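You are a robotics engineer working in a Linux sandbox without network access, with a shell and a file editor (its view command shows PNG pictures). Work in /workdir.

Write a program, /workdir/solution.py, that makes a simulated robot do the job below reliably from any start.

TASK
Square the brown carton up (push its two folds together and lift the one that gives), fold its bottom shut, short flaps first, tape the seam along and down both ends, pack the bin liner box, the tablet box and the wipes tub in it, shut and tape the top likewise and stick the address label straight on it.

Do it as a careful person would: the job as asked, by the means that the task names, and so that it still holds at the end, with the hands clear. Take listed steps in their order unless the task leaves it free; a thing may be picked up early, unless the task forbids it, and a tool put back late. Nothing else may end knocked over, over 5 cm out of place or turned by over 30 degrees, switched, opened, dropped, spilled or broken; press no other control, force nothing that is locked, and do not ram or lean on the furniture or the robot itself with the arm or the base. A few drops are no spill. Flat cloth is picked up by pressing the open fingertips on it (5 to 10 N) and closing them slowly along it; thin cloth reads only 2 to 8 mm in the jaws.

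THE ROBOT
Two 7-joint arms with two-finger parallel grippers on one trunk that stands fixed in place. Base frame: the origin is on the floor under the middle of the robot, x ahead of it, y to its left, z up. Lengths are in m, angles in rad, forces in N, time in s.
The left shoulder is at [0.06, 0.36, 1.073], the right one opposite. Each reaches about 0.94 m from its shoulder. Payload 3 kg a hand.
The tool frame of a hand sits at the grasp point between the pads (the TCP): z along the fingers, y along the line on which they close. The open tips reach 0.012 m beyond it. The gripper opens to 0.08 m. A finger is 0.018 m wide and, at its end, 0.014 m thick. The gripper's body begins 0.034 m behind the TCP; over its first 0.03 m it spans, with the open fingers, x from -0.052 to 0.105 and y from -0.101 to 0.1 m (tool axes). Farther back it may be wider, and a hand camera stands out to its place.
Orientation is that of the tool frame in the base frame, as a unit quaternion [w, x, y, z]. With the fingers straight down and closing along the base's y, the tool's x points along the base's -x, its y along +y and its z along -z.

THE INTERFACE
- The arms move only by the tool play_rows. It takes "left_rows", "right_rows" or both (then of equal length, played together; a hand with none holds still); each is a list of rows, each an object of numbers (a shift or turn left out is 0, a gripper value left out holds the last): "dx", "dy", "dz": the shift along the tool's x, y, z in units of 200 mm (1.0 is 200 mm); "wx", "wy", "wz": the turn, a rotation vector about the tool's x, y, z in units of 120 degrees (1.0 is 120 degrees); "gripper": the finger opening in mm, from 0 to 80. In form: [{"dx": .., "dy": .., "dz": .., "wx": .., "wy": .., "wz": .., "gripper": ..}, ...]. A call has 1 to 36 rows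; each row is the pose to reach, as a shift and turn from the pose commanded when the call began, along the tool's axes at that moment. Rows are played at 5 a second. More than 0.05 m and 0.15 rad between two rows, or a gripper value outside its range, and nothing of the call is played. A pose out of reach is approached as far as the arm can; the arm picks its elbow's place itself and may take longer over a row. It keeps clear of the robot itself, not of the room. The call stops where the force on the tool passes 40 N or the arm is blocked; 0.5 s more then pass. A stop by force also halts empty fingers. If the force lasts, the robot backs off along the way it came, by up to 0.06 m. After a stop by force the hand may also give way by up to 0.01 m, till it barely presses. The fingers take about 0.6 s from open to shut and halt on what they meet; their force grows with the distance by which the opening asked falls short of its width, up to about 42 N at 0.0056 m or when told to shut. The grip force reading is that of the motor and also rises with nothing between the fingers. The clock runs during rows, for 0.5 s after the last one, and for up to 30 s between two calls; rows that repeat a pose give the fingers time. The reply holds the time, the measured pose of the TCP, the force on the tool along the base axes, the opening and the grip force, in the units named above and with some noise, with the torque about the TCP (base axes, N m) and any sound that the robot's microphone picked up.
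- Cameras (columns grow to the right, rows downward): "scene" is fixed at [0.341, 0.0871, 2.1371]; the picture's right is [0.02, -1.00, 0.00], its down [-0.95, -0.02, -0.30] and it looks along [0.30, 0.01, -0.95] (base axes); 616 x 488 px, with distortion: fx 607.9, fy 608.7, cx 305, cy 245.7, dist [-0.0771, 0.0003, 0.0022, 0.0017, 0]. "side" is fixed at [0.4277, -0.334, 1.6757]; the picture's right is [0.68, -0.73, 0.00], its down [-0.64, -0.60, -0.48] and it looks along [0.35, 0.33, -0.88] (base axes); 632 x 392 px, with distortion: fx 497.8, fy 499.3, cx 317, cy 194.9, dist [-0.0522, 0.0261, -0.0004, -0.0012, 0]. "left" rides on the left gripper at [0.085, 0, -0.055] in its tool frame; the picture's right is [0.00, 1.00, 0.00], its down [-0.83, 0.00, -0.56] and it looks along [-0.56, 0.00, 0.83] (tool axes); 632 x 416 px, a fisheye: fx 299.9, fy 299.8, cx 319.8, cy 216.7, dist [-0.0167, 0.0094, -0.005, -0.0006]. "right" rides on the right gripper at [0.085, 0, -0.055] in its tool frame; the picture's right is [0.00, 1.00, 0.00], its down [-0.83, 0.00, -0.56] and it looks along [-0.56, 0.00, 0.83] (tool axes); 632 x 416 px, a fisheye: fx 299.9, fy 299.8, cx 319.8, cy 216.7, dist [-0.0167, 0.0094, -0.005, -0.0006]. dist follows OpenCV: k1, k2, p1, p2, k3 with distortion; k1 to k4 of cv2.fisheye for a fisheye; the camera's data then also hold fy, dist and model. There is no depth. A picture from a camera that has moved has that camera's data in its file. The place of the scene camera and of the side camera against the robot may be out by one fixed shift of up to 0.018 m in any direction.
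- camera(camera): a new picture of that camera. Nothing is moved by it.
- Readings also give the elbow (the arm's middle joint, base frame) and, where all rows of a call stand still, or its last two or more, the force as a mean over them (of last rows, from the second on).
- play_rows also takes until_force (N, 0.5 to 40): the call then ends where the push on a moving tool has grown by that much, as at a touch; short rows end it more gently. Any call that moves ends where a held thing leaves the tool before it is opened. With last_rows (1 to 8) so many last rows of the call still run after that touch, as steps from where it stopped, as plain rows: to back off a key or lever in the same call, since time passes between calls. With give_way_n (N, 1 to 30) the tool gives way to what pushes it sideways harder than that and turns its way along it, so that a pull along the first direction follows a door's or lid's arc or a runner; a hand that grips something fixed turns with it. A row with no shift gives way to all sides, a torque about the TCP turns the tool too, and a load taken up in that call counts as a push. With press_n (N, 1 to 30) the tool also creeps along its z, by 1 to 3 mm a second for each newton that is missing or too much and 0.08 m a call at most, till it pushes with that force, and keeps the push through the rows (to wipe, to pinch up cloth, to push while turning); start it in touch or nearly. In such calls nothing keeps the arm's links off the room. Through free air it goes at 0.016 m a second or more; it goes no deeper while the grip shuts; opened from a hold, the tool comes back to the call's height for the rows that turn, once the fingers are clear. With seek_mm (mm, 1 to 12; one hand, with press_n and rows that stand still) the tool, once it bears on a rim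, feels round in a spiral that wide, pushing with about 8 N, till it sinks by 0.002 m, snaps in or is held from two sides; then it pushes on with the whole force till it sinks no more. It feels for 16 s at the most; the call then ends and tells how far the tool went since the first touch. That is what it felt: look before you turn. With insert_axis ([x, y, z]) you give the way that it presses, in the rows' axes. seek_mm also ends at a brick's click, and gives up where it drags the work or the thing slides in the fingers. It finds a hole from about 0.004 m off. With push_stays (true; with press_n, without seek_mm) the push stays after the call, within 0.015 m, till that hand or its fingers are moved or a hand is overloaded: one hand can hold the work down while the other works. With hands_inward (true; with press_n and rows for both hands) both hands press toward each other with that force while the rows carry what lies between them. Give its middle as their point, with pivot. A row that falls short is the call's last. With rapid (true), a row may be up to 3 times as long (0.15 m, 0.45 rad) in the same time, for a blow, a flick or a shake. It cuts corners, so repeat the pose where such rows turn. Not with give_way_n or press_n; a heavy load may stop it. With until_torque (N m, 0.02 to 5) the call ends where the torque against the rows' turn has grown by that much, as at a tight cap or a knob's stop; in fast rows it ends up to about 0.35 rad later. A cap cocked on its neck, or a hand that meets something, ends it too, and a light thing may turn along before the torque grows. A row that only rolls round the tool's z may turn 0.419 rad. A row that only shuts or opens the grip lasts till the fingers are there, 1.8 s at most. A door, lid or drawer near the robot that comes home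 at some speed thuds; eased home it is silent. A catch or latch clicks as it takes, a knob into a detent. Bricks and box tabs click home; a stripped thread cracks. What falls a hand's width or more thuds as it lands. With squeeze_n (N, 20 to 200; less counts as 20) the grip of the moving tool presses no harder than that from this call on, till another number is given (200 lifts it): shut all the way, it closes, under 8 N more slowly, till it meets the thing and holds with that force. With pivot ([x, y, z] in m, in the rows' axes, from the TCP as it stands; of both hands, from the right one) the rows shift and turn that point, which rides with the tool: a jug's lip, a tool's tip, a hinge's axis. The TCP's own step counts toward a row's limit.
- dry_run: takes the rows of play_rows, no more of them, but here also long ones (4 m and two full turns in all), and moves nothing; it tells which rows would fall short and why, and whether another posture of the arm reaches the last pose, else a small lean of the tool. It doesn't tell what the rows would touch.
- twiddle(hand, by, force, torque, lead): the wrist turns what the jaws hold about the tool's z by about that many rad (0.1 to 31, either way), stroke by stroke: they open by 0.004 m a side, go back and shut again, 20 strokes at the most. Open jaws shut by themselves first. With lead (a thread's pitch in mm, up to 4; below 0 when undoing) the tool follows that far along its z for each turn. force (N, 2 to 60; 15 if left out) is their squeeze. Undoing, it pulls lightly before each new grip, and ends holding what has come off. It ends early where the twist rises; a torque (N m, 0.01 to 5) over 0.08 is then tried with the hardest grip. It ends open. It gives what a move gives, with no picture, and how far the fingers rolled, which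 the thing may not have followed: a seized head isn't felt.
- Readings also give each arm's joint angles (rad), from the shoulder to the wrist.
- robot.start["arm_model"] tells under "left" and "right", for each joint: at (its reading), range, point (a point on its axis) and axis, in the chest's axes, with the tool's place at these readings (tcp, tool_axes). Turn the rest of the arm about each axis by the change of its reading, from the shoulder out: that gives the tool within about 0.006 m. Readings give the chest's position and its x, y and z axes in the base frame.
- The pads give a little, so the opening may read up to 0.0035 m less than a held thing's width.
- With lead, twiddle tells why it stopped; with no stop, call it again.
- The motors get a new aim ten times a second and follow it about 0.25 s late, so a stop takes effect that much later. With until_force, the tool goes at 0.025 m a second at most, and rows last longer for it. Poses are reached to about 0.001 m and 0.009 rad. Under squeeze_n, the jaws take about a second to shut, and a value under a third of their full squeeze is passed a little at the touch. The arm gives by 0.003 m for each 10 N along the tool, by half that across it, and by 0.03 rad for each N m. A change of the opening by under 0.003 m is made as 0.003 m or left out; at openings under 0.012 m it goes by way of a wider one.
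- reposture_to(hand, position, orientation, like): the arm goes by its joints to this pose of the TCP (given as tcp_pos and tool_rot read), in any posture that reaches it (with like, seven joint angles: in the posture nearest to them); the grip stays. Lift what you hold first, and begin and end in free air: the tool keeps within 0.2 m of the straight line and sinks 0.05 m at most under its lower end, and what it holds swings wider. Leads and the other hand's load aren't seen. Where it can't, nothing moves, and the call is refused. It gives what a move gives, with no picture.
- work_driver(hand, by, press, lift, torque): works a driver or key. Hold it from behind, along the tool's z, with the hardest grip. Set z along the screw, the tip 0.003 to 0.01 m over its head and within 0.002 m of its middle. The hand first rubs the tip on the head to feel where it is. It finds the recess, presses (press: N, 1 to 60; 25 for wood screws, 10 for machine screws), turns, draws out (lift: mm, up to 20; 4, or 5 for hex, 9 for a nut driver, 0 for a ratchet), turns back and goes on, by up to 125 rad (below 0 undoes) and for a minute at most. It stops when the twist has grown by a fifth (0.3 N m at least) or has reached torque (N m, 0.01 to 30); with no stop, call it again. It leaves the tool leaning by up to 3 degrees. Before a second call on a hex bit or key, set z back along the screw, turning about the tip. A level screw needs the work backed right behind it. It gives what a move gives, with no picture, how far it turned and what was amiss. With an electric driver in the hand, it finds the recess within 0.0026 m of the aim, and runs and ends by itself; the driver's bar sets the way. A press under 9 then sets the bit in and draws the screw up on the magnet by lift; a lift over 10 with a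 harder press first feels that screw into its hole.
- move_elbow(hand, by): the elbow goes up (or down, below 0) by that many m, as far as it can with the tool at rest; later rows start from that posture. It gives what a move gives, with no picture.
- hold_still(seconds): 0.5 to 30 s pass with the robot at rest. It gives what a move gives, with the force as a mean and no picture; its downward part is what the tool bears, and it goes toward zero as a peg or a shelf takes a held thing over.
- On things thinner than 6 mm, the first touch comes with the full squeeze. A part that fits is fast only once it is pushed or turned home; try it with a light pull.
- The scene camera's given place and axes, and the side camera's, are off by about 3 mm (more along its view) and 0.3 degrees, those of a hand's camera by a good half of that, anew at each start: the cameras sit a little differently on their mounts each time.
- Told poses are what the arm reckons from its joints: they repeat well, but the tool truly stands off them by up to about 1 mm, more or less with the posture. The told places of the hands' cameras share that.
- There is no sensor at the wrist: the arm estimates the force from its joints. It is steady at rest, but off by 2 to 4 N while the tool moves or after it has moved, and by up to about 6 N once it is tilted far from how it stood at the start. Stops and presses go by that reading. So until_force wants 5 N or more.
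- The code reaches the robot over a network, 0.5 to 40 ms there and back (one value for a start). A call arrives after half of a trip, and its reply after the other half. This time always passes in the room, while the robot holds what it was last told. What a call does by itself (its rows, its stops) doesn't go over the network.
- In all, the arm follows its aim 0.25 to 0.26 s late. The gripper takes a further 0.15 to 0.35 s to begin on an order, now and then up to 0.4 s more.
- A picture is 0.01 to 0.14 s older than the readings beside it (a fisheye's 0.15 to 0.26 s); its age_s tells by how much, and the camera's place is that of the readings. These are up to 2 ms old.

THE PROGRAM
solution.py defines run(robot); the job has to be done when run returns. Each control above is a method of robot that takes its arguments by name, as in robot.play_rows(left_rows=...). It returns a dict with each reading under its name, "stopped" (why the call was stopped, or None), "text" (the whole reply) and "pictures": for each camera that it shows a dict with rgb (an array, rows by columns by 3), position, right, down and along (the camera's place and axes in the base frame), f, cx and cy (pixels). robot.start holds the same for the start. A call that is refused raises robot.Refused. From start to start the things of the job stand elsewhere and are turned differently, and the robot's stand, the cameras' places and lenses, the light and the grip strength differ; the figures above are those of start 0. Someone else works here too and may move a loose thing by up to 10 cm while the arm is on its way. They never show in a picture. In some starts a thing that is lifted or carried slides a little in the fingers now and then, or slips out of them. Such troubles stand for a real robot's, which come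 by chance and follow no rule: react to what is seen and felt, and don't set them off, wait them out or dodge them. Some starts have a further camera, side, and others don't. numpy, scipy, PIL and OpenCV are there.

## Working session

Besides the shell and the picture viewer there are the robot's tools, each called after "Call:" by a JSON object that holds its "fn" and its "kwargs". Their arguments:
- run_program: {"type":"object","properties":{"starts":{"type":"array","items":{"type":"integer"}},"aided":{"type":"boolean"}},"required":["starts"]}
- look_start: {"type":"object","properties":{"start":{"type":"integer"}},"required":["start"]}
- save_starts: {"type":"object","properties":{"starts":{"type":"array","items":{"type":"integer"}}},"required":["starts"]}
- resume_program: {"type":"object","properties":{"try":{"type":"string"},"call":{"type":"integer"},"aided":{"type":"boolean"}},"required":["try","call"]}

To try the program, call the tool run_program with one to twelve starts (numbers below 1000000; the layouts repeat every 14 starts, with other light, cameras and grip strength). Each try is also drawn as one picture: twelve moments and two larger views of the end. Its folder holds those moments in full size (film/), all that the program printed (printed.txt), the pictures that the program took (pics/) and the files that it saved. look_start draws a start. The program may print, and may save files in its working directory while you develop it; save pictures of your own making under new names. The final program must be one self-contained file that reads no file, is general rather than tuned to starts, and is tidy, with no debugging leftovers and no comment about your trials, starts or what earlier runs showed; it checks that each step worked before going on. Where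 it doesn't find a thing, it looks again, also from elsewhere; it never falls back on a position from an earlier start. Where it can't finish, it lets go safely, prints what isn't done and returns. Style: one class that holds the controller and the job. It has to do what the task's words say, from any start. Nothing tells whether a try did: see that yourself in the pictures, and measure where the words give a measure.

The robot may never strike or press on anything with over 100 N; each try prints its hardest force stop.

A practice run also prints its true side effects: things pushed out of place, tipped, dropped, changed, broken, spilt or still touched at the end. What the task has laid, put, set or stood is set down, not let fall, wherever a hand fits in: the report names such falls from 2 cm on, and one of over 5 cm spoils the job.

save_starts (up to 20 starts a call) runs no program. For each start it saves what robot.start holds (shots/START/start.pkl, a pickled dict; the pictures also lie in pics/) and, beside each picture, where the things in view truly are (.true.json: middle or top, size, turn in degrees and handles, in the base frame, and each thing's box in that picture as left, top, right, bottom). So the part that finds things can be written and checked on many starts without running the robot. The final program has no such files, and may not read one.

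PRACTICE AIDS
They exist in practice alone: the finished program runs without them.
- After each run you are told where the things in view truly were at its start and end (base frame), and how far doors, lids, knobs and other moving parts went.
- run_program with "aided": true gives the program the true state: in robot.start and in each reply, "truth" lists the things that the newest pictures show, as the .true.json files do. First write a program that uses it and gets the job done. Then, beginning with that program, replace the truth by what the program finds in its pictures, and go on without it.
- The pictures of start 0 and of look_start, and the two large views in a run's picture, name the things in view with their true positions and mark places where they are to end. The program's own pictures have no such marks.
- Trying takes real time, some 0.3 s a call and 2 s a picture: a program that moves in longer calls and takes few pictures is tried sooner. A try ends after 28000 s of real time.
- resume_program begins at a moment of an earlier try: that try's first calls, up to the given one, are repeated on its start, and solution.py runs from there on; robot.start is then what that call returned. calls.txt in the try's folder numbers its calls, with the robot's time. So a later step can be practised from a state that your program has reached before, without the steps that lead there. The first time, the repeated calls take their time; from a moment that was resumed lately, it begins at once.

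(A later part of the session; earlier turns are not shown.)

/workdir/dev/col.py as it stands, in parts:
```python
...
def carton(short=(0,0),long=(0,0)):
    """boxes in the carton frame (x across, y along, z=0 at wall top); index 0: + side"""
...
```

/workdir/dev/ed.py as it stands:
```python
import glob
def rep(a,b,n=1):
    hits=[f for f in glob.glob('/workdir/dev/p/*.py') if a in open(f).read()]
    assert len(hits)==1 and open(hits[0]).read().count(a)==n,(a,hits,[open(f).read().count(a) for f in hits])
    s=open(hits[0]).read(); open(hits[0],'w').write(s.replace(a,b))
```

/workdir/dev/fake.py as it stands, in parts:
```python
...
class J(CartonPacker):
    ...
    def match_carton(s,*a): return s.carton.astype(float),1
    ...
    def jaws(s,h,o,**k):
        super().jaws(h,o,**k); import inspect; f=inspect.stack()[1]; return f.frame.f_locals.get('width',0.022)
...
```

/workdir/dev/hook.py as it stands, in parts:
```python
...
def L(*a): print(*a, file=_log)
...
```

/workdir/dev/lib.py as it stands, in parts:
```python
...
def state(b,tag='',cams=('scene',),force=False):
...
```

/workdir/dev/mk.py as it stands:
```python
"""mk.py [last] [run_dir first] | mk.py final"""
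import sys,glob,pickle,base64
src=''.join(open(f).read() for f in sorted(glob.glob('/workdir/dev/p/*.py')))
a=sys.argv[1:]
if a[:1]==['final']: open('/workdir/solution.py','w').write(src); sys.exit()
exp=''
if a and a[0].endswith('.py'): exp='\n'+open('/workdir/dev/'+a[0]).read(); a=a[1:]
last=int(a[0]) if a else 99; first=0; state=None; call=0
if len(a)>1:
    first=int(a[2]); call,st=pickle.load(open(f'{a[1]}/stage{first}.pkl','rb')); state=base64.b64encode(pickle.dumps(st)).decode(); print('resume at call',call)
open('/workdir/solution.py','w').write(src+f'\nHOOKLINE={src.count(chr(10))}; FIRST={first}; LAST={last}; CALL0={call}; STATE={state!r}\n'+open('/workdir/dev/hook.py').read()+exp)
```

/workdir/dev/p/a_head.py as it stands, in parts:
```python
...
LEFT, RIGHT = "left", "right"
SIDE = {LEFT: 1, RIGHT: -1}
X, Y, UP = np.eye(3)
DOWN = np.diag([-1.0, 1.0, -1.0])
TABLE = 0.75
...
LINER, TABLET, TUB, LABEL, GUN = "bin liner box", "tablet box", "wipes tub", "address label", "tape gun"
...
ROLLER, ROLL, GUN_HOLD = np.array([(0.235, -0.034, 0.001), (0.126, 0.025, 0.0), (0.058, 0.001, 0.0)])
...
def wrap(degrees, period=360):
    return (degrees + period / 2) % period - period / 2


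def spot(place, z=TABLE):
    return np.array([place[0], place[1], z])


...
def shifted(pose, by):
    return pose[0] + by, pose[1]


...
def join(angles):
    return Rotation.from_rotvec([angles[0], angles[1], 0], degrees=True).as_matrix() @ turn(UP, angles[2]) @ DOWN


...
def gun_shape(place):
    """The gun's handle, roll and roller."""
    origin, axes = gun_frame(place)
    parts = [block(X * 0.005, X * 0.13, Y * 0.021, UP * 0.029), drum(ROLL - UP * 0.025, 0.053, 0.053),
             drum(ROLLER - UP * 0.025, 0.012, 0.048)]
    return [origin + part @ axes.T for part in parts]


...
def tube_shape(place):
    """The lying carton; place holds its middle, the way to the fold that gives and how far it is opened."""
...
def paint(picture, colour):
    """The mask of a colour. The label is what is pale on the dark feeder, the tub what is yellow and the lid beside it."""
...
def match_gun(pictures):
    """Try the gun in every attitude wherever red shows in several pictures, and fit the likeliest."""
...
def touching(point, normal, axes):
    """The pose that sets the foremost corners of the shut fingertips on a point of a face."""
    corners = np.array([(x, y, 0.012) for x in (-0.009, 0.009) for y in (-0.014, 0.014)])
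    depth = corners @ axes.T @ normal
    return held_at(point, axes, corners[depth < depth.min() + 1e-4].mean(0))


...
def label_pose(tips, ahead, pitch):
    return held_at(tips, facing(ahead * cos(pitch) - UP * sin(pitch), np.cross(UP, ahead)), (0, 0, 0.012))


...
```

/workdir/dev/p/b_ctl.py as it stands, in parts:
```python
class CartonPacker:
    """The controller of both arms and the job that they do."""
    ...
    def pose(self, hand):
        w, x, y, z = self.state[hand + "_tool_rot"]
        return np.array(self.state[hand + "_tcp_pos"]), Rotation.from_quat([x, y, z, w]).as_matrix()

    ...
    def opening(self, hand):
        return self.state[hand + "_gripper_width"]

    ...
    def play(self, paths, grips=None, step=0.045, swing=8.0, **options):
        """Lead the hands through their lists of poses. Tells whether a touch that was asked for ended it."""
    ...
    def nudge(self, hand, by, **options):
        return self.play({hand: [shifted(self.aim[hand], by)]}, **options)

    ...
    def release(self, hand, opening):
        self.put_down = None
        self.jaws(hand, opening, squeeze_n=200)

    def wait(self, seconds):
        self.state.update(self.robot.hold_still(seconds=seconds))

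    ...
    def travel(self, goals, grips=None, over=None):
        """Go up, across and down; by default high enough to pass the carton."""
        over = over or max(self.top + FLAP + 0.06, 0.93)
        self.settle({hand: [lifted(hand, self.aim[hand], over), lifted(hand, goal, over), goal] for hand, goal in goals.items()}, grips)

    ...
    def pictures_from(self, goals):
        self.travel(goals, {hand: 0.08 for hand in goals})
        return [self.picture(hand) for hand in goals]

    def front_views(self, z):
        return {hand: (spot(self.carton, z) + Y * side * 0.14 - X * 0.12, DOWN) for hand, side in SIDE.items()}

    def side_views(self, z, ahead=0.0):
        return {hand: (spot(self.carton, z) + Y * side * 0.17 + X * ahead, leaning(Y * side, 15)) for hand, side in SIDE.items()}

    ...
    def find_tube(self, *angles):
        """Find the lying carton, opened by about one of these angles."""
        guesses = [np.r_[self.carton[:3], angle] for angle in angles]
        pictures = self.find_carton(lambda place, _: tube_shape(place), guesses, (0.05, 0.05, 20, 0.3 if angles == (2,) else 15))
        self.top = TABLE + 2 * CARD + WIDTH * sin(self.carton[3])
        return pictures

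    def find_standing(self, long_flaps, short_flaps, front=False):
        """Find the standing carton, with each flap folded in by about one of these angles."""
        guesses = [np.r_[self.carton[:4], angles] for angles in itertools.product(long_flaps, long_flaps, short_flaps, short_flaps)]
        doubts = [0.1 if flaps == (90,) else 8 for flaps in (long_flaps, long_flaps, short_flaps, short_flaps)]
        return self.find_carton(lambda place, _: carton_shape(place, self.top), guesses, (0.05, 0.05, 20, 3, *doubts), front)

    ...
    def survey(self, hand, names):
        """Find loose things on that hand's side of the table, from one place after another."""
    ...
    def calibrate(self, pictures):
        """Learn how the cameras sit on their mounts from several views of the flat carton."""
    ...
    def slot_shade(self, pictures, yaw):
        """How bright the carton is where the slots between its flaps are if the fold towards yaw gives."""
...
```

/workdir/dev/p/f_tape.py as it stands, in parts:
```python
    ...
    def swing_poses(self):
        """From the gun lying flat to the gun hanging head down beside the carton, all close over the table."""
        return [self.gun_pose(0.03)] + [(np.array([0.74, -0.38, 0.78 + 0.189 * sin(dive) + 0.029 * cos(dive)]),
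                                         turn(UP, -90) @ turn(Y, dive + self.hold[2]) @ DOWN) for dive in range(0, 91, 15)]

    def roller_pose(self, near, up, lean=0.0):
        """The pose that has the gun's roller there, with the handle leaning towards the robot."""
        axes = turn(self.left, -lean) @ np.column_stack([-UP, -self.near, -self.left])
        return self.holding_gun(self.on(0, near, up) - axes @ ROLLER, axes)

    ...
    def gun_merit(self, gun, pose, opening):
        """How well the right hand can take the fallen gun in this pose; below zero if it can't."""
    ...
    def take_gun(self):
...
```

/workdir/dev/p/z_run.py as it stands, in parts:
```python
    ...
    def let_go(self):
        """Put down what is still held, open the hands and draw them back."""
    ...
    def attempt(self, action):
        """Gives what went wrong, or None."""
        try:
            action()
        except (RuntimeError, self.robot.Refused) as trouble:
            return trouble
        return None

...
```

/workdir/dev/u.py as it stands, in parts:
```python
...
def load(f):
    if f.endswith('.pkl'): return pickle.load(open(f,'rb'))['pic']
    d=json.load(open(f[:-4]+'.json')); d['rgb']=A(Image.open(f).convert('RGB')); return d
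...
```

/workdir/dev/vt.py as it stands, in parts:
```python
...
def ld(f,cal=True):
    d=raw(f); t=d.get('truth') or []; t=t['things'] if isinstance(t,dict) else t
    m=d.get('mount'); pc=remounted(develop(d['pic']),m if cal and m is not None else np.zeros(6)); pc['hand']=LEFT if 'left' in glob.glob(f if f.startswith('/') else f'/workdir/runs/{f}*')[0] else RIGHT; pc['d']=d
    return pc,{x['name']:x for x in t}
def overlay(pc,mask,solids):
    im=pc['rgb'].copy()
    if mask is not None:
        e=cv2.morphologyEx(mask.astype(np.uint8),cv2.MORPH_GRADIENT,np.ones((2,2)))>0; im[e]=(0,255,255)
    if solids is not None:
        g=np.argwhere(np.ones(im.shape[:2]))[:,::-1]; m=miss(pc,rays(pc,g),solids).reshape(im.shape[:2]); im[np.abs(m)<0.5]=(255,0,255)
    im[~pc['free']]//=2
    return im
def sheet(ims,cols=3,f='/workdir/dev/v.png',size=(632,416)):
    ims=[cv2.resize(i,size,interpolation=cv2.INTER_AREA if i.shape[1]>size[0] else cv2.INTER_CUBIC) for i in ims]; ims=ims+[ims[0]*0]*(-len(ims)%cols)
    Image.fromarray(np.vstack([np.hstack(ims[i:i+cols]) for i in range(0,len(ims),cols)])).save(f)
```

View /workdir/dev/v.png

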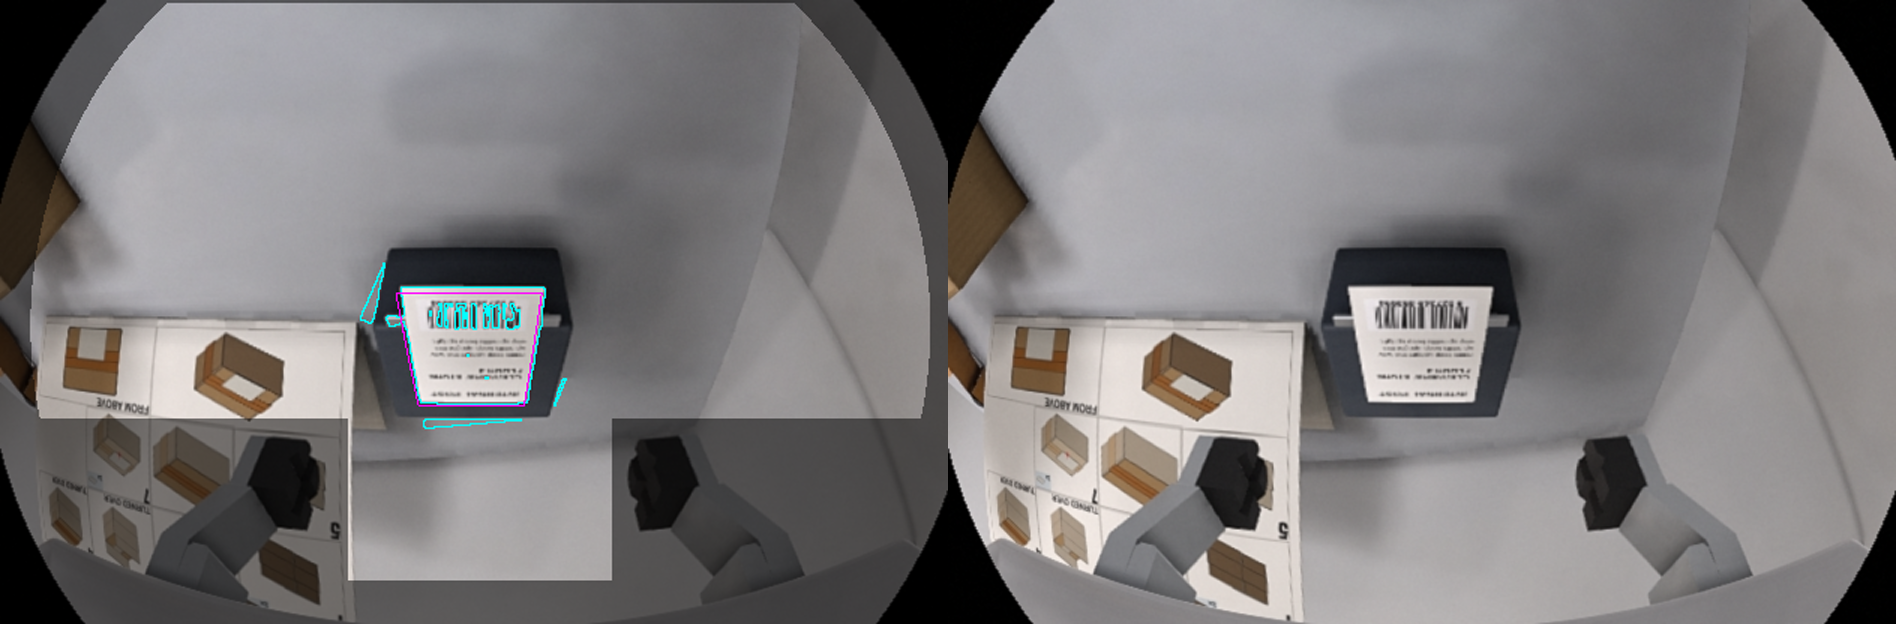

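```bash
cd /workdir/dev
grep "SPOT" ../runs/066_start3/log.txt | sed -E 's/\[[^]]*\] sc/sc/' | cut -c1-100; for r in ../runs/06[456]_*; do echo -n "$(basename $r) "; grep CAL $r/log.txt | head -1 | cut -c12-; done; sed -n 1,22p ../runs/066_start3/log.txt | grep "FIT\|TRUE" | cut -c1-200
```

```text
   SPOT bin liner box True sc 1.00 err [-2.1 -1.1] 0.2 z0.772 tilt 0
   SPOT tablet box True sc 0.96 err [-1.9 -0.1] -0.8 z0.775 tilt 0
   SPOT wipes tub True sc 1.00 err [-2.7 -1.2] -83.0 z0.785 tilt 0
   SPOT address label True sc 1.00 err [-4.1 1.3] -0.0 z0.825 tilt 0
   SPOT tape gun True sc 0.99 err [1.5 -0.8] 2.6 z0.779 tilt 0
   SPOT tape gun True sc 1.00 err [1.6 0.1] 0.5 z0.779 tilt 0
   SPOT tape gun True sc 1.00 err [1.6 -0.0] 0.5 z0.779 tilt 0
   SPOT bin liner box True sc 0.99 err [-1.9 1.1] 0.5 z0.772 tilt 0
   SPOT tablet box True sc 1.00 err [3.9 -0.2] 0.2 z0.775 tilt 0
   SPOT tablet box True sc 0.38 err [4.2 0.5] 0.7 z0.775 tilt 0
   SPOT wipes tub True sc 0.88 err [-5.0 0.9] -83.0 z0.785 tilt 0
   SPOT tape gun True sc 1.00 err [1.0 -0.8] 0.5 z0.779 tilt 0
   SPOT address label True sc 0.99 err [-4.1 2.3] -0.1 z0.825 tilt 0
   SPOT address label True sc 0.97 err [-4.0 2.5] -0.0 z0.825 tilt 0
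064_start0  [  0.7408  -0.0496 -90.071    1.9312] ['[0.06 -0.06 0.00 2.05 0.34 -0.37]', '[0.04 -0.20 0.08 1.40 -0.29 -1.46]']
064_start10  [  0.6636  -0.1008 -93.0952   2.2505] ['[0.24 -0.03 0.08 1.57 -0.17 -0.55]', '[0.15 -0.04 0.11 -0.01 0.79 1.41]']
064_start11  [  0.6831  -0.0562 -90.3178   2.0045] ['[0.04 -0.09 0.11 0.88 0.04 -1.45]', '[0.34 -0.08 -0.02 1.24 0.24 -1.43]']
064_start9  [  0.7292  -0.0963 -92.5747   2.1186] ['[0.11 -0.23 0.04 0.50 -1.12 2.42]', '[0.28 0.00 0.02 3.06 -0.21 -3.26]']
065_start12  [  0.682   -0.0264 -94.1868   2.0023] ['[-0.01 0.15 -0.02 -2.12 0.21 -2.89]', '[0.23 -0.01 -0.06 0.05 0.67 0.72]']
065_start13  [  0.72    -0.1786 -83.5117   2.0186] ['[0.24 -0.04 0.04 -0.61 0.85 0.73]', '[0.07 -0.09 0.09 0.85 -0.25 -1.74]']
065_start47  [  0.7016  -0.0695 -93.0031   2.0423] ['[0.17 -0.03 0.05 1.72 0.59 -0.14]', '[0.04 -0.24 0.12 2.26 -1.74 1.10]']
065_start9  [  0.7292  -0.0961 -92.598    2.1005] ['[0.12 -0.25 0.02 0.57 -1.08 2.13]', '[0.27 -0.03 0.04 2.89 -0.02 -3.12]']
066_start1  [  0.7397  -0.0512 -90.4029   1.9089] ['[0.15 -0.14 -0.21 0.42 2.52 -2.19]', '[0.21 0.05 -0.08 0.15 -0.43 -0.03]']
066_start11  [  0.6831  -0.0561 -90.3336   2.0269] ['[0.04 -0.08 0.10 0.91 0.13 -1.40]', '[0.33 -0.07 0.02 1.40 0.35 -1.30]']
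066_start12  [  0.6822  -0.0264 -94.1565   1.973 ] ['[-0.03 0.18 -0.04 -1.52 0.54 -3.55]', '[0.21 -0.03 -0.02 -0.18 1.02 0.45]']
066_start2  [  0.7048  -0.0989 -60.1221   2.106 ] ['[0.17 -0.05 0.10 0.20 -2.03 -0.85]', '[0.21 -0.03 0.16 1.37 -1.48 -0.94]']
066_start3  [   0.6734    0.071  -106.2748    0.4552] ['[0.19 0.06 0.29 4.19 -2.05 -0.30]', '[-0.22 -0.13 -0.07 0.47 4.20 2.40]']
066_start47  [  0.7013  -0.0694 -93.0044   2.0435] ['[0.17 -0.03 0.03 1.31 0.30 0.26]', '[0.09 -0.22 0.16 2.97 -2.46 1.47]']
   FIT ('[672.7 66.0]', '[-105.8 1.9]') sc 0.80
   TRUE front [0.652, -0.002, 0.752] yaw 74.0 tilt 0 inside [0.695, -0.014, 0.828] bW=178.0 lW=2.0 rW=2.0
```

```bash
cd /workdir/dev; cat > t_cal.py <<'EOF'
from vt import *
import re
class R: start=pickle.load(open('/workdir/shots/0/start.pkl','rb'))
for run in sys.argv[1:]:
    j=CartonPacker(R); fs=sorted(glob.glob(f'/workdir/runs/{run}/c0*.pkl'))[:6]; pics=[ld(f,False)[0] for f in fs]
    j.carton,sc=j.match_carton(pics[:2],lambda p,_:tube_shape(p),[j.carton],(0.05,0.05,20,0.3))
    sh=[j.slot_shade(pics[:4],j.carton[2]+a) for a in (0,180)]; j.carton[2]=wrap(j.carton[2]+180*np.argmin(sh))
    r=j.calibrate(pics); sh2=[j.slot_shade(pics[:4],j.carton[2]+a) for a in (0,180)]
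    print(run,f'{sc:.2f}',np.round(sh,2),np.round(sh2,2),r,j.carton,[(m*[1,1,1,1e3,1e3,1e3]).round(1) for m in j.mounts.values()])
EOF
python3 t_cal.py $(cd ../runs; ls -d 06[456]_* 053_* 050_*); grep "^398 " ../runs/066_start3/log.txt | grep -o "q\[[^]]*\]"; grep "^208 " ../runs/066_start11/log.txt | grep -o "q\[[^]]*\]"
```

```text
050_start33 1.00 [0.38 0.99] [0.38 0.99] True [  0.7019  -0.0709 -93.5635   2.167 ] [array([ 0. ,  0.1, -0.1, -0.7, -0.2,  0.1]), array([ 0.1, -0. , -0.1,  0.3, -1.2,  3.1])]
050_start35 0.90 [0.45 0.99] [0.39 0.99] True [  0.7132  -0.0434 -96.3475   2.0948] [array([ 0.1, -0.2,  0.2,  0.7,  0.8, -4.4]), array([-0. ,  0. , -0.1,  2.1, -2. , -1.2])]
050_start36 0.98 [0.52 0.99] [0.51 0.99] True [  0.6502  -0.0402 -90.9209   2.3089] [array([ 0.3, -0.1,  0.1, -0. , -2.1, -2. ]), array([ 0.3, -0. ,  0. ,  2.5, -0.5, -1.5])]
053_start42 0.97 [0.4  0.99] [0.4  0.99] True [  0.7395  -0.0501 -90.0799   2.0222] [array([ 0.2, -0. ,  0.2,  0.7, -0.1, -1.4]), array([ 0.2,  0.1, -0. ,  1.4, -0. ,  5.2])]
053_start43 0.98 [0.47 0.99] [0.46 0.99] True [  0.7408  -0.0509 -90.1408   1.882 ] [array([-0.1, -0.1, -0.3,  2.1, -0.1, -0.5]), array([0.3, 0. , 0.1, 0.1, 0.8, 0. ])]
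053_start44 0.97 [0.4  0.99] [0.38 0.99] True [  0.7053  -0.1002 -60.4077   2.1262] [array([ 0.1, -0.2,  0.1,  0.6, -0. , -1.7]), array([ 0.1, -0.1, -0. ,  0.1,  0. ,  2.6])]
053_start45 0.87 [0.99 0.39] [0.36 0.99] True [ 0.6725  0.0711 74.0003  1.9009] [array([ 0. ,  0.1, -0.1, -0.3, -1.2,  3.3]), array([ 0.1, -0.1, -0.1,  0.9, -0.4,  0.4])]
064_start0 0.97 [0.5  0.99] [0.44 0.99] True [  0.7408  -0.0496 -90.071    1.9312] [array([ 0.1, -0.1,  0. ,  2. ,  0.3, -0.4]), array([ 0. , -0.2,  0.1,  1.4, -0.3, -1.5])]
064_start10 0.99 [0.44 0.99] [0.43 0.99] True [  0.6636  -0.1008 -93.0952   2.2505] [array([ 0.2, -0. ,  0.1,  1.6, -0.2, -0.5]), array([ 0.1, -0. ,  0.1, -0. ,  0.8,  1.4])]
064_start11 0.98 [0.44 0.99] [0.43 0.99] True [  0.6831  -0.0562 -90.3178   2.0045] [array([ 0. , -0.1,  0.1,  0.9,  0. , -1.4]), array([ 0.3, -0.1, -0. ,  1.2,  0.2, -1.4])]
064_start9 0.95 [0.51 0.99] [0.46 0.99] True [  0.7292  -0.0963 -92.5747   2.1186] [array([ 0.1, -0.2,  0. ,  0.5, -1.1,  2.4]), array([ 0.3,  0. ,  0. ,  3.1, -0.2, -3.3])]
065_start12 0.98 [0.43 1.  ] [0.43 0.99] True [  0.682   -0.0264 -94.1868   2.0023] [array([-0. ,  0.1, -0. , -2.1,  0.2, -2.9]), array([ 0.2, -0. , -0.1,  0. ,  0.7,  0.7])]
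065_start13 0.96 [0.43 0.98] [0.42 0.98] True [  0.72    -0.1786 -83.5117   2.0186] [array([ 0.2, -0. ,  0. , -0.6,  0.8,  0.7]), array([ 0.1, -0.1,  0.1,  0.8, -0.3, -1.7])]
065_start47 0.94 [0.45 0.99] [0.44 0.99] True [  0.7016  -0.0695 -93.0031   2.0423] [array([ 0.2, -0. ,  0.1,  1.7,  0.6, -0.1]), array([ 0. , -0.2,  0.1,  2.3, -1.7,  1.1])]
065_start9 0.94 [0.5  0.99] [0.46 0.99] True [  0.7292  -0.0961 -92.598    2.1005] [array([ 0.1, -0.2,  0. ,  0.6, -1.1,  2.1]), array([ 0.3, -0. ,  0. ,  2.9, -0. , -3.1])]
066_start1 0.96 [0.44 0.99] [0.45 0.99] True [  0.7397  -0.0512 -90.4029   1.9089] [array([ 0.1, -0.1, -0.2,  0.4,  2.5, -2.2]), array([ 0.2,  0. , -0.1,  0.1, -0.4, -0. ])]
066_start11 0.98 [0.44 0.99] [0.43 0.99] True [  0.6831  -0.0561 -90.3336   2.0269] [array([ 0. , -0.1,  0.1,  0.9,  0.1, -1.4]), array([ 0.3, -0.1,  0. ,  1.4,  0.4, -1.3])]
066_start12 0.98 [0.42 0.99] [0.42 0.99] True [  0.6822  -0.0264 -94.1565   1.973 ] [array([-0. ,  0.2, -0. , -1.5,  0.5, -3.6]), array([ 0.2, -0. , -0. , -0.2,  1. ,  0.5])]
066_start2 0.99 [0.43 0.99] [0.42 0.99] True [  0.7048  -0.0989 -60.1221   2.106 ] [array([ 0.2, -0. ,  0.1,  0.2, -2. , -0.8]), array([ 0.2, -0. ,  0.2,  1.4, -1.5, -0.9])]
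066_start3 0.80 [0.99 0.45] [0.46 0.99] True [ 0.6728  0.0696 73.8065  1.8577] [array([ 0.1, -0. , -0.3,  1.8,  0.9, -1.6]), array([ 0.3, -0.2, -0.1,  1.3,  0.3,  3.1])]
066_start47 0.95 [0.46 0.99] [0.44 0.99] True [  0.7013  -0.0694 -93.0044   2.0435] [array([ 0.2, -0. ,  0. ,  1.3,  0.3,  0.3]), array([ 0.1, -0.2,  0.2,  3. , -2.5,  1.5])]
q[1.7 0.5 -1.8 2.1 0.5 1.3 -0.3]
q[0.2 -0.1 -0.1 2.1 -0.0 1.1 0.1]
q[-1.0 -0.2 1.0 2.1 0.2 1.1 -0.1]
q[1.0 -0.2 -0.9 2.1 -0.1 1.1 0.2]
```

```bash
cd /workdir/dev; python3 - <<'EOF'
from ed import rep
rep("""        for _ in range(3):
            pictures = self.find_tube(2)
            pictures += self.pictures_from(self.front_views(1.09))
            pictures += self.pictures_from(self.side_views(0.9))
            if self.calibrate(pictures):
                break
        self.carton[2] = wrap(min(self.carton[2], self.carton[2] + 180, key=lambda yaw: self.slot_shade(pictures[:4], yaw)))
""","""        for _ in range(3):
            pictures = self.find_tube(2) + self.pictures_from(self.front_views(1.09))
            self.carton[2] = wrap(min(self.carton[2], self.carton[2] + 180, key=lambda yaw: self.slot_shade(pictures, yaw)))
            if self.calibrate(pictures + self.pictures_from(self.side_views(0.9))):
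                break
""")
rep("""            self.mounts = {LEFT: numbers[4:10], RIGHT: numbers[10:]}""","""            self.mounts[LEFT] += numbers[4:10]
            self.mounts[RIGHT] += numbers[10:]""")
rep("""        tips = spot(self.places[LABEL], TABLE + self.places[LABEL][5]) - ahead * 0.044""","""        tips = spot(self.places[LABEL], TABLE + self.places[LABEL][5]) - ahead * 0.043""")
rep("""        self.play({LEFT: [label_pose(tips, ahead, 40), label_pose(tips + UP * 0.012, ahead, 40)]}, step=0.008)
""","""        self.play({LEFT: [label_pose(tips, ahead, 40)]}, step=0.008)
        self.jaws(LEFT, 0.018)
        self.nudge(LEFT, UP * 0.012, step=0.008)
""")
rep("""    # Looking
""","""    def unwind(self, hand, position):
        \"\"\"Bring an arm back to its plain posture, with the elbow up and the fingers down.\"\"\"
        self.state.update(self.robot.reposture_to(hand=hand, position=position.tolist(), orientation=[0, 0, 1, 0],
                                                  like=[0, -0.1, 0, 2.1, 0, 1.1, 0]))
        self.aim[hand] = self.pose(hand)

    # Looking
""")
rep("""        holder = RIGHT if self.put_down == self.put_gun_back else LEFT
        moves = [self.put_down] if self.put_down and self.opening(holder) > 0.01 else []
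        for hand in SIDE:
            moves.append(lambda hand=hand: self.release(hand, self.opening(hand) + 0.016))
        moves.append(lambda: self.play({hand: [shifted(pose, -pose[1][:, 2] * 0.05)] for hand, pose in self.aim.items()}, step=0.01))
        moves.append(lambda: self.travel({hand: (np.array([0.58, 0.33 * side, 1.1]), DOWN) for hand, side in SIDE.items()}, over=1.1))
        for move in moves:
            self.attempt(move)
""","""        if self.put_down and self.opening(RIGHT if self.put_down == self.put_gun_back else LEFT) > 0.01:
            self.attempt(self.put_down)
        for hand in SIDE:
            self.attempt(self.release, hand, self.opening(hand) + 0.016)
        self.attempt(self.play, {hand: [shifted(pose, -pose[1][:, 2] * 0.05)] for hand, pose in self.aim.items()}, step=0.01)
        rest = {hand: (np.array([0.58, 0.33 * side, 1.1]), DOWN) for hand, side in SIDE.items()}
        self.attempt(self.travel, rest, over=1.1)
        for hand in SIDE:
            self.attempt(self.unwind, hand, rest[hand][0])
""")
rep("""    def attempt(self, action):
        \"\"\"Gives what went wrong, or None.\"\"\"
        try:
            action()
""","""    def attempt(self, action, *arguments, **options):
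        \"\"\"Gives what went wrong, or None.\"\"\"
        try:
            action(*arguments, **options)
""")
rep("self.attempt(lambda: self.survey(LEFT, [LABEL]))","self.attempt(self.survey, LEFT, [LABEL])")
EOF
cat x_drop.py gl.sh
```

```text
def experiment(job):
    self = job
    def dive(d): return [self.swing_poses()[i] for i in range(7, d, -1)]
    cases = [('staging', lambda: None),
             ('high staging', lambda: self.nudge(RIGHT, UP * 0.08 + Y * 0.12)),
             ('return', lambda: self.play({RIGHT: [shifted(self.roller_pose(0.03, -0.055, 20), -self.left * 0.2)]})),
             ('dive 60', lambda: self.play({RIGHT: dive(4)})),
             ('corridor', lambda: self.play({RIGHT: [shifted(self.roller_pose(-0.14, -0.055, 8), -self.left * 0.14), shifted(self.roller_pose(-0.136, -0.055, 8), -self.left * 0.05)]}))]
    for name, move in cases:
        L('=== stage 20 CASE', name)
        self.attempt(lambda: (self.take_gun(), move()))
        self.attempt(lambda: self.jaws(RIGHT, 0.05)); self.wait(2); self.put_down = None
        self.let_go()
        for k in range(3):
            t = self.attempt(self.recover_gun); L('RESULT', name, t)
            if t is None: break
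            self.let_go()
        else: return
#!/bin/bash
# gl.sh run : gun recovery log
grep -E "CASE|RESULT|GUN|recover_gun|TROUBLE|stopped|reach|TAPED" /workdir/runs/$1/log.txt | grep -v " pic \|find_gun\|as much as was asked" | sed -E "s/ T\[[^]]*\]//; s/'name': 'red tape gun', //; s/'size': \[[^]]*\], //; s/; the commanded.*//; s/t[0-9]+ //; s/<[a-z_<>]+:[0-9]+//" | cut -c1-150
```

```bash
cd /workdir/runs; for r in 05[3-9]_* 06*; do grep -B3 "^     >> stopped.*left the tool" $r/log.txt | grep -E "^[0-9]+ t|left the tool" | tail -n +1 | awk -v r=$r '/^[0-9]+ t/{l=$0} /left the tool/{print r, l, $5, $6, $7}' | sed -E 's/ F\[[^]]*\]//g; s/ T\[[^]]*\]//g; s/ q\[[^]]*\]//g; s/ g[0-9]+//g' | cut -c1-170; done
```

```text
056_start43 129 t343 lay_strip:1076<tape:1117  |r [833 -89 1059] w0.0 9 (right hand):
056_start44 239 t600 pick:660<pack:710  |l [690 243 824] w31.9 4 (left hand):
056_start45 236 t589 take_gun:1044<lay_strip:1071  |r [799 -456 993] w0.0 7 (right hand):
056_start46 162 t424 put_gun_back:1051<lay_strip:1094  |r [714 -357 1000] w0.0 31 (right hand):
061_start46 157 t414 put_gun_back:1158<lay_strip:1201  |r [721 -364 810] w0.0 34 (right hand):
061_start46 226 t579 take_gun:1150  |r [718 -360 810] w0.0 6 (right hand):
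064_start10 153 t385 take_gun:1156<lay_strip:1194  |l [572 -58 944] w33.1 |r [740 -380 945] w0.0 22 (right hand):
064_start11 330 t820 take_gun:1156<lay_strip:1194  |l [568 -98 867] w33.5 |r [740 -380 906] w0.0 21 (right hand):
064_start11 463 t1123 take_label:1264<stick_label:1275  |l [820 310 866] w0.0 4 (left hand):
064_start11 480 t1168 stick_label:1279<attempt:1351  |r [705 -129 905] w0.0 1 (left hand):
065_start13 233 t562 travel:553<pack:775  |l [690 425 988] w32.4 4 (left hand):
065_start47 19 t33 pick:720<move_aside:748  |l [606 206 846] w41.2 4 (left hand):
066_start11 204 t511 pack:800<pack_goods:818  |l [710 207 996] w5.2 17 (left hand):
066_start11 258 t630 pack:800<pack_goods:818  |l [658 -48 1018] w1.8 19 (left hand):
```

```bash
cd /workdir/dev; cat > x_drop.py <<'EOF'
def experiment(job):
    self = job
    def dive(d): return [self.swing_poses()[i] for i in range(7, d, -1)]
    def corridor(out): return lambda: self.play({RIGHT: [shifted(self.roller_pose(-0.14, -0.055, 8), -self.left * 0.14), shifted(self.roller_pose(-0.136, -0.055, 8), -self.left * out)]})
    cases = dict([('staging', lambda: None),
             ('high staging', lambda: self.nudge(RIGHT, UP * 0.08 + Y * 0.12)),
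             ('return', lambda: self.play({RIGHT: [shifted(self.roller_pose(0.03, -0.055, 20), -self.left * 0.2)]})),
             ('dive 60', lambda: self.play({RIGHT: dive(4)})),
             ('dive 30', lambda: self.play({RIGHT: dive(2)})),
             ('corridor 14', corridor(0.14)), ('corridor 5', corridor(0.05))])
    self.find_standing((52, 90), (90,))
    for name in ['high staging', 'dive 60', 'return', 'corridor 14', 'corridor 5']:
        move = cases[name]
        L('=== stage 20 CASE', name)
        self.attempt(lambda: (self.take_gun(), move()))
        self.attempt(lambda: self.jaws(RIGHT, 0.05)); self.wait(2); self.put_down = None
        self.let_go()
        for k in range(3):
            t = self.attempt(self.recover_gun); L('RESULT', name, t)
            if t is None: break
            self.let_go()
        else: return
EOF
python3 mk.py x_drop.py 8 ../runs/066_start1 8
```

```text
resume at call 113
```

Call:
{"fn": "resume_program", "kwargs": {"try": "066_start1", "call": 113, "aided": true}}

```text
start 1: the program ran to its end; ended at 405 s after 60 calls; force stops 0; side effects: none; picture: runs/067_start1/film.png
truly, at the start (base frame, m): brown carton middle [0.74, 0.025, 0.752], turned -90.0 degrees; bin liner box middle [0.655, 0.329, 0.772], turned 119.0 degrees; brown carton inside top [0.695, 0.025, 0.828], turned -90.0 degrees; tablet box middle [0.798, 0.194, 0.775], turned -126.0 degrees; wipes tub middle [0.719, 0.227, 0.785], turned 177.0 degrees; address label middle [0.875, 0.31, 0.825], turned -90.0 degrees; brown carton back bottom flap middle [0.651, -0.125, 0.761], turned to 0.0 degrees (shut 90.0, open 0.0); brown carton right bottom flap middle [0.655, -0.16, 0.754], turned to -0.0 degrees (shut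 90.0, open 0.0); brown carton back wall middle [0.74, -0.125, 0.761], turned to 178.0 degrees (shut 90.0, open 0.0); brown carton right wall middle [0.74, -0.16, 0.754], turned to 2.0 degrees (shut 90.0, open 0.0); brown carton front bottom flap middle [0.651, 0.025, 0.752], turned to 0.0 degrees (shut 90.0, open 0.0); brown carton back top flap middle [0.829, -0.125, 0.761], turned to 0.0 degrees (shut 90.0, open 0.0); brown carton right top flap middle [0.825, -0.16, 0.754], turned to -0.0 degrees (shut 90.0, open 0.0); brown carton left bottom flap middle [0.655, 0.06, 0.758], turned to 0.0 degrees (shut 90.0, open 0.0); brown carton left wall middle [0.74, 0.06, 0.758], turned to 2.0 degrees (shut 90.0, open 0.0); brown carton front top flap middle [0.829, 0.025, 0.752], turned to 0.0 degrees (shut 90.0, open 0.0)
truly, at the end (base frame, m): brown carton middle [0.664, -0.179, 0.876], turned 1.0 degrees; bin liner box middle [0.655, 0.329, 0.772], turned 119.0 degrees; brown carton inside top [0.663, -0.102, 0.921], turned 1.0 degrees; tablet box middle [0.798, 0.194, 0.775], turned -126.0 degrees; wipes tub middle [0.719, 0.227, 0.785], turned 177.0 degrees; address label middle [0.875, 0.31, 0.825], turned -90.0 degrees; brown carton front bottom flap middle [0.663, -0.149, 0.951], turned to 51.6 degrees (shut 90.0, open 0.0); brown carton left bottom flap middle [0.59, -0.103, 0.925], turned to 87.6 degrees (shut 90.0, open 0.0); brown carton left wall middle [0.552, -0.103, 0.876], turned to 89.2 degrees (shut 90.0, open 0.0); brown carton back bottom flap middle [0.664, -0.055, 0.95], turned to 52.4 degrees (shut 90.0, open 0.0); brown carton right bottom flap middle [0.737, -0.1, 0.925], turned to 87.7 degrees (shut 90.0, open 0.0); brown carton front top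 flap middle [0.664, -0.178, 0.788], turned to 0.4 degrees (shut 90.0, open 0.0); red tape gun middle [0.792, -0.256, 0.799], turned -179.0 degrees; brown carton right wall middle [0.775, -0.1, 0.876], turned to 89.2 degrees (shut 90.0, open 0.0); brown carton left top flap middle [0.552, -0.103, 0.792], turned to -0.0 degrees (shut 90.0, open 0.0); brown carton back wall middle [0.663, -0.025, 0.876], turned to 90.8 degrees (shut 90.0, open 0.0)
truly, parts that move: brown carton back bottom flap turns from 90 (shut) to 0 (open) degrees: 0 at the start, -74.3 to 90.3 on the way, 52.4 at the end; brown carton right bottom flap turns from 90 (shut) to 0 (open) degrees: -0 at the start, -0 to 106.8 on the way, 87.7 at the end; brown carton back wall turns from 90 (shut) to 0 (open) degrees: 178 at the start, 45.6 to 178 on the way, 90.8 at the end; brown carton right wall turns from 90 (shut) to 0 (open) degrees: 2 at the start, 2 to 134.4 on the way, 89.2 at the end; brown carton front bottom flap turns from 90 (shut) to 0 (open) degrees: 0 at the start, -74.8 to 89.9 on the way, 51.6 at the end; brown carton back top flap turns from 90 (shut) to 0 (open) degrees: 0 at the start, -3.4 to 5.5 on the way, 2 at the end; brown carton right top flap turns from 90 (shut) to 0 (open) degrees: -0 at the start, -0 to 4.5 on the way, 1.1 at the end; brown carton left bottom flap turns from 90 (shut) to 0 (open) degrees: 0 at the start, -0.9 to 106.4 on the way, 87.6 at the end
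The carton is packed, taped and labelled.
```

```bash
cd /workdir/dev; ./gl.sh 067_start1 | head -50; ls ../runs/067_start1/c*right.pkl | head -20 | tr '\n' ' '; python3 - <<'EOF'
from vt import *
fs=sorted(glob.glob('/workdir/runs/067_start1/c*right.pkl'))[2:6]
pics=[ld(f)[0] for f in fs]
place,sc=match_gun(pics); print(place,sc)
sheet([overlay(p,paint(p,'red')|paint(p,'amber'),gun_shape(place)) for p in pics],2)
EOF
```

```text
=== stage 20 CASE high staging
   GUN sc 0.63 {'centre': [0.792, -0.256, 0.799], 'yaw': -179.0, 'tilt': 90, 'foot_top_z': [0.686, 0.913], 'handles': [[0.886, -0.255, 0.782]]}
   GUN at [884 -256 780] u [-0.93 0.02 0.36] v [-0.35 0.20 -0.92] w [-0.09 -0.98 -0.18]
RESULT high staging the tape gun lies where it can't be taken
   GUN sc 0.65 {'centre': [0.792, -0.256, 0.799], 'yaw': -179.0, 'tilt': 90, 'foot_top_z': [0.686, 0.913], 'handles': [[0.886, -0.255, 0.782]]}
   GUN at [884 -256 781] u [-0.93 0.02 0.36] v [-0.35 0.20 -0.92] w [-0.09 -0.98 -0.18]
RESULT high staging the tape gun lies where it can't be taken
   GUN sc 0.64 {'centre': [0.792, -0.256, 0.799], 'yaw': -179.0, 'tilt': 90, 'foot_top_z': [0.686, 0.913], 'handles': [[0.886, -0.255, 0.782]]}
   GUN at [884 -256 780] u [-0.93 0.02 0.36] v [-0.35 0.20 -0.92] w [-0.09 -0.98 -0.18]
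RESULT high staging the tape gun lies where it can't be taken
../runs/067_start1/c116_right.pkl ../runs/067_start1/c118_right.pkl ../runs/067_start1/c133_right.pkl ../runs/067_start1/c135_right.pkl ../runs/067_start1/c137_right.pkl ../runs/067_start1/c139_right.pkl ../runs/067_start1/c147_right.pkl ../runs/067_start1/c149_right.pkl ../runs/067_start1/c151_right.pkl ../runs/067_start1/c153_right.pkl ../runs/067_start1/c161_right.pkl ../runs/067_start1/c163_right.pkl ../runs/067_start1/c165_right.pkl ../runs/067_start1/c167_right.pkl [   0.884    -0.2557    0.7803   17.5754 -125.5861  102.4977] 0.6287821444991828
```

View /workdir/dev/v.png

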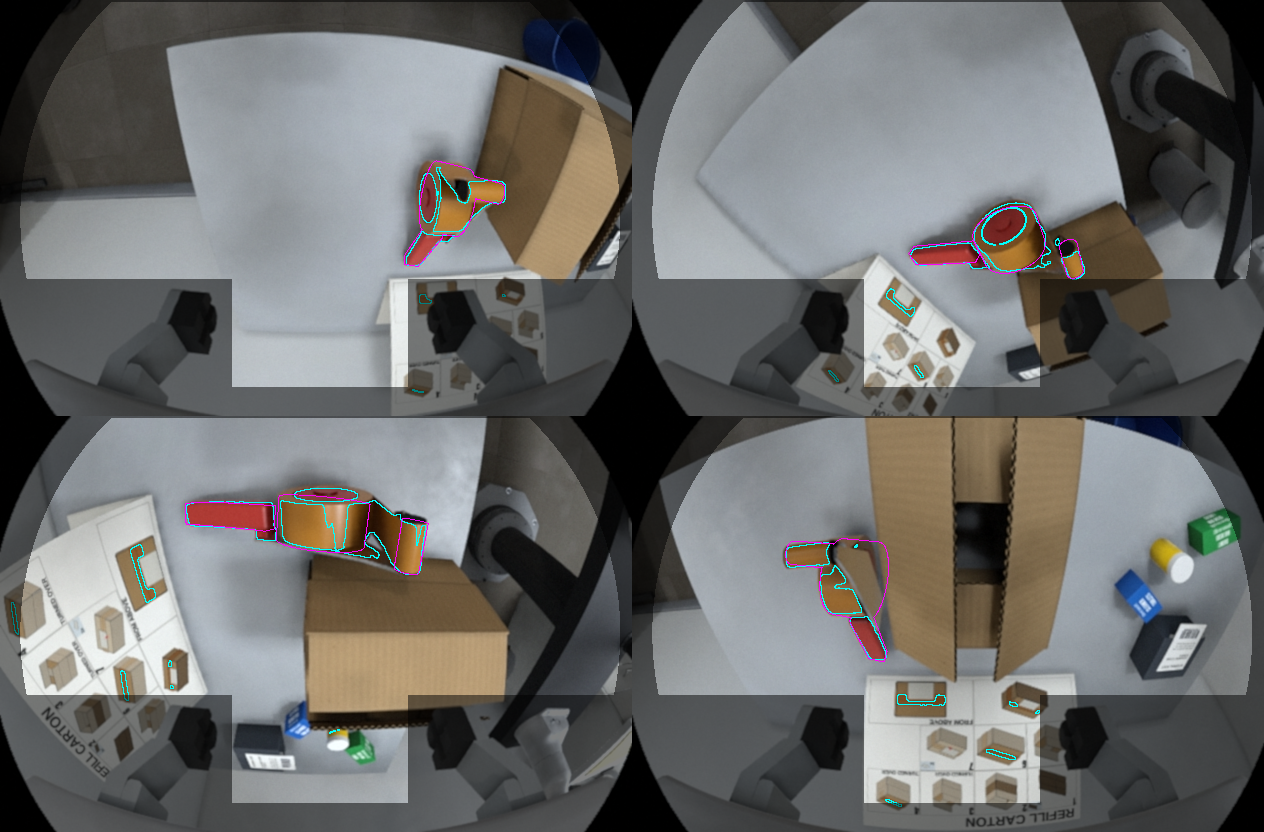

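```bash
cd /workdir/dev; python3 - <<'EOF'
from ed import rep
rep("""    def recover_gun(self):
""","""    def drag_gun(self, gun):
        \"\"\"Draw a gun that can't be gripped into the open, with the fingertips on its roll or its handle.\"\"\"
        rise = 0.053 * np.hypot(*gun[1][2, :2]) + 0.028 * abs(gun[1][2, 2])
        tops = [(gun[0] + gun[1] @ ROLL + UP * rise, 1), *((gun[0] + gun[1][:, 0] * along + UP * 0.014, 0.2) for along in (-0.05, 0, 0.04))]
        poses = [(touching(top, UP, join(angles)), worth) for top, worth in tops
                 for angles in itertools.product(range(-45, 46, 15), range(-45, 46, 15), range(0, 360, 30))]
        pose, _ = max(poses, key=lambda choice: self.gun_merit(gun, choice[0], 0) * choice[1])
        if self.gun_merit(gun, pose, 0) < 0:
            raise RuntimeError("the tape gun lies out of reach")
        self.travel({RIGHT: shifted(pose, UP * 0.025)}, {RIGHT: 0})
        self.nudge(RIGHT, -UP * 0.045, step=0.005, until_force=7)
        way = spot((0.74, -0.44), 0) - spot(gun[0] + gun[1] @ ROLL, 0)
        self.play({RIGHT: [shifted(self.aim[RIGHT], by) for by in (way * Y * 0.7, way)]}, step=0.008, press_n=10)
        self.nudge(RIGHT, UP * 0.05)

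    def recover_gun(self):
""")
rep("""                raise RuntimeError("the tape gun lies where it can't be taken")
""","""                self.drag_gun(gun)
                continue
""")
EOF
sed -i 's/CASE|RESULT|GUN|recover_gun/CASE|RESULT|GUN|recover_gun|drag_gun/' gl.sh
python3 mk.py x_drop.py 8 ../runs/066_start1 8
```

```text
resume at call 113
```

Call:
{"fn": "resume_program", "kwargs": {"try": "066_start1", "call": 113, "aided": true}}

```text
start 1: the program ran to its end; ended at 638 s after 167 calls; force stops 0; side effects: none; picture: runs/068_start1/film.png
truly, at the start (base frame, m): brown carton middle [0.74, 0.025, 0.752], turned -90.0 degrees; bin liner box middle [0.655, 0.329, 0.772], turned 119.0 degrees; brown carton inside top [0.695, 0.025, 0.828], turned -90.0 degrees; tablet box middle [0.798, 0.194, 0.775], turned -126.0 degrees; wipes tub middle [0.719, 0.227, 0.785], turned 177.0 degrees; address label middle [0.875, 0.31, 0.825], turned -90.0 degrees; brown carton back bottom flap middle [0.651, -0.125, 0.761], turned to 0.0 degrees (shut 90.0, open 0.0); brown carton right bottom flap middle [0.655, -0.16, 0.754], turned to -0.0 degrees (shut 90.0, open 0.0); brown carton back wall middle [0.74, -0.125, 0.761], turned to 178.0 degrees (shut 90.0, open 0.0); brown carton right wall middle [0.74, -0.16, 0.754], turned to 2.0 degrees (shut 90.0, open 0.0); brown carton front bottom flap middle [0.651, 0.025, 0.752], turned to 0.0 degrees (shut 90.0, open 0.0); brown carton back top flap middle [0.829, -0.125, 0.761], turned to 0.0 degrees (shut 90.0, open 0.0); brown carton right top flap middle [0.825, -0.16, 0.754], turned to -0.0 degrees (shut 90.0, open 0.0); brown carton left bottom flap middle [0.655, 0.06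, 0.758], turned to 0.0 degrees (shut 90.0, open 0.0); brown carton left wall middle [0.74, 0.06, 0.758], turned to 2.0 degrees (shut 90.0, open 0.0); brown carton front top flap middle [0.829, 0.025, 0.752], turned to 0.0 degrees (shut 90.0, open 0.0)
truly, at the end (base frame, m): brown carton middle [0.664, -0.179, 0.876], turned 1.0 degrees; bin liner box middle [0.655, 0.329, 0.772], turned 119.0 degrees; brown carton inside top [0.663, -0.102, 0.921], turned 1.0 degrees; tablet box middle [0.798, 0.194, 0.775], turned -126.0 degrees; wipes tub middle [0.719, 0.227, 0.785], turned 177.0 degrees; address label middle [0.875, 0.31, 0.825], turned -90.0 degrees; brown carton front bottom flap middle [0.663, -0.149, 0.951], turned to 51.6 degrees (shut 90.0, open 0.0); brown carton left bottom flap middle [0.59, -0.103, 0.925], turned to 87.6 degrees (shut 90.0, open 0.0); brown carton left wall middle [0.552, -0.103, 0.876], turned to 89.2 degrees (shut 90.0, open 0.0); brown carton back bottom flap middle [0.664, -0.055, 0.95], turned to 52.4 degrees (shut 90.0, open 0.0); brown carton right bottom flap middle [0.737, -0.1, 0.925], turned to 87.7 degrees (shut 90.0, open 0.0); brown carton front top flap middle [0.664, -0.178, 0.788], turned to 0.4 degrees (shut 90.0, open 0.0); brown carton right wall middle [0.775, -0.1, 0.876], turned to 89.2 degrees (shut 90.0, open 0.0); red tape gun middle [0.747, -0.366, 0.779], turned 1.0 degrees; brown carton left top flap middle [0.552, -0.103, 0.792], turned to -0.0 degrees (shut 90.0, open 0.0); brown carton back wall middle [0.663, -0.025, 0.876], turned to 90.8 degrees (shut 90.0, open 0.0)
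truly, parts that move: brown carton back bottom flap turns from 90 (shut) to 0 (open) degrees: 0 at the start, 0 to 52.4 on the way, 52.4 at the end; brown carton right bottom flap turns from 90 (shut) to 0 (open) degrees: -0 at the start, -0 to 87.7 on the way, 87.7 at the end; brown carton back wall turns from 90 (shut) to 0 (open) degrees: 178 at the start, 90.8 to 178 on the way, 90.8 at the end; brown carton right wall turns from 90 (shut) to 0 (open) degrees: 2 at the start, 2 to 89.2 on the way, 89.2 at the end; brown carton front bottom flap turns from 90 (shut) to 0 (open) degrees: 0 at the start, 0 to 51.6 on the way, 51.6 at the end; brown carton back top flap turns from 90 (shut) to 0 (open) degrees: 0 at the start, 0 to 2 on the way, 2 at the end; brown carton right top flap turns from 90 (shut) to 0 (open) degrees: -0 at the start, -0 to 1.1 on the way, 1.1 at the end; brown carton left bottom flap turns from 90 (shut) to 0 (open) degrees: 0 at the start, 0 to 87.6 on the way, 87.6 at the end
The carton is packed, taped and labelled.
```

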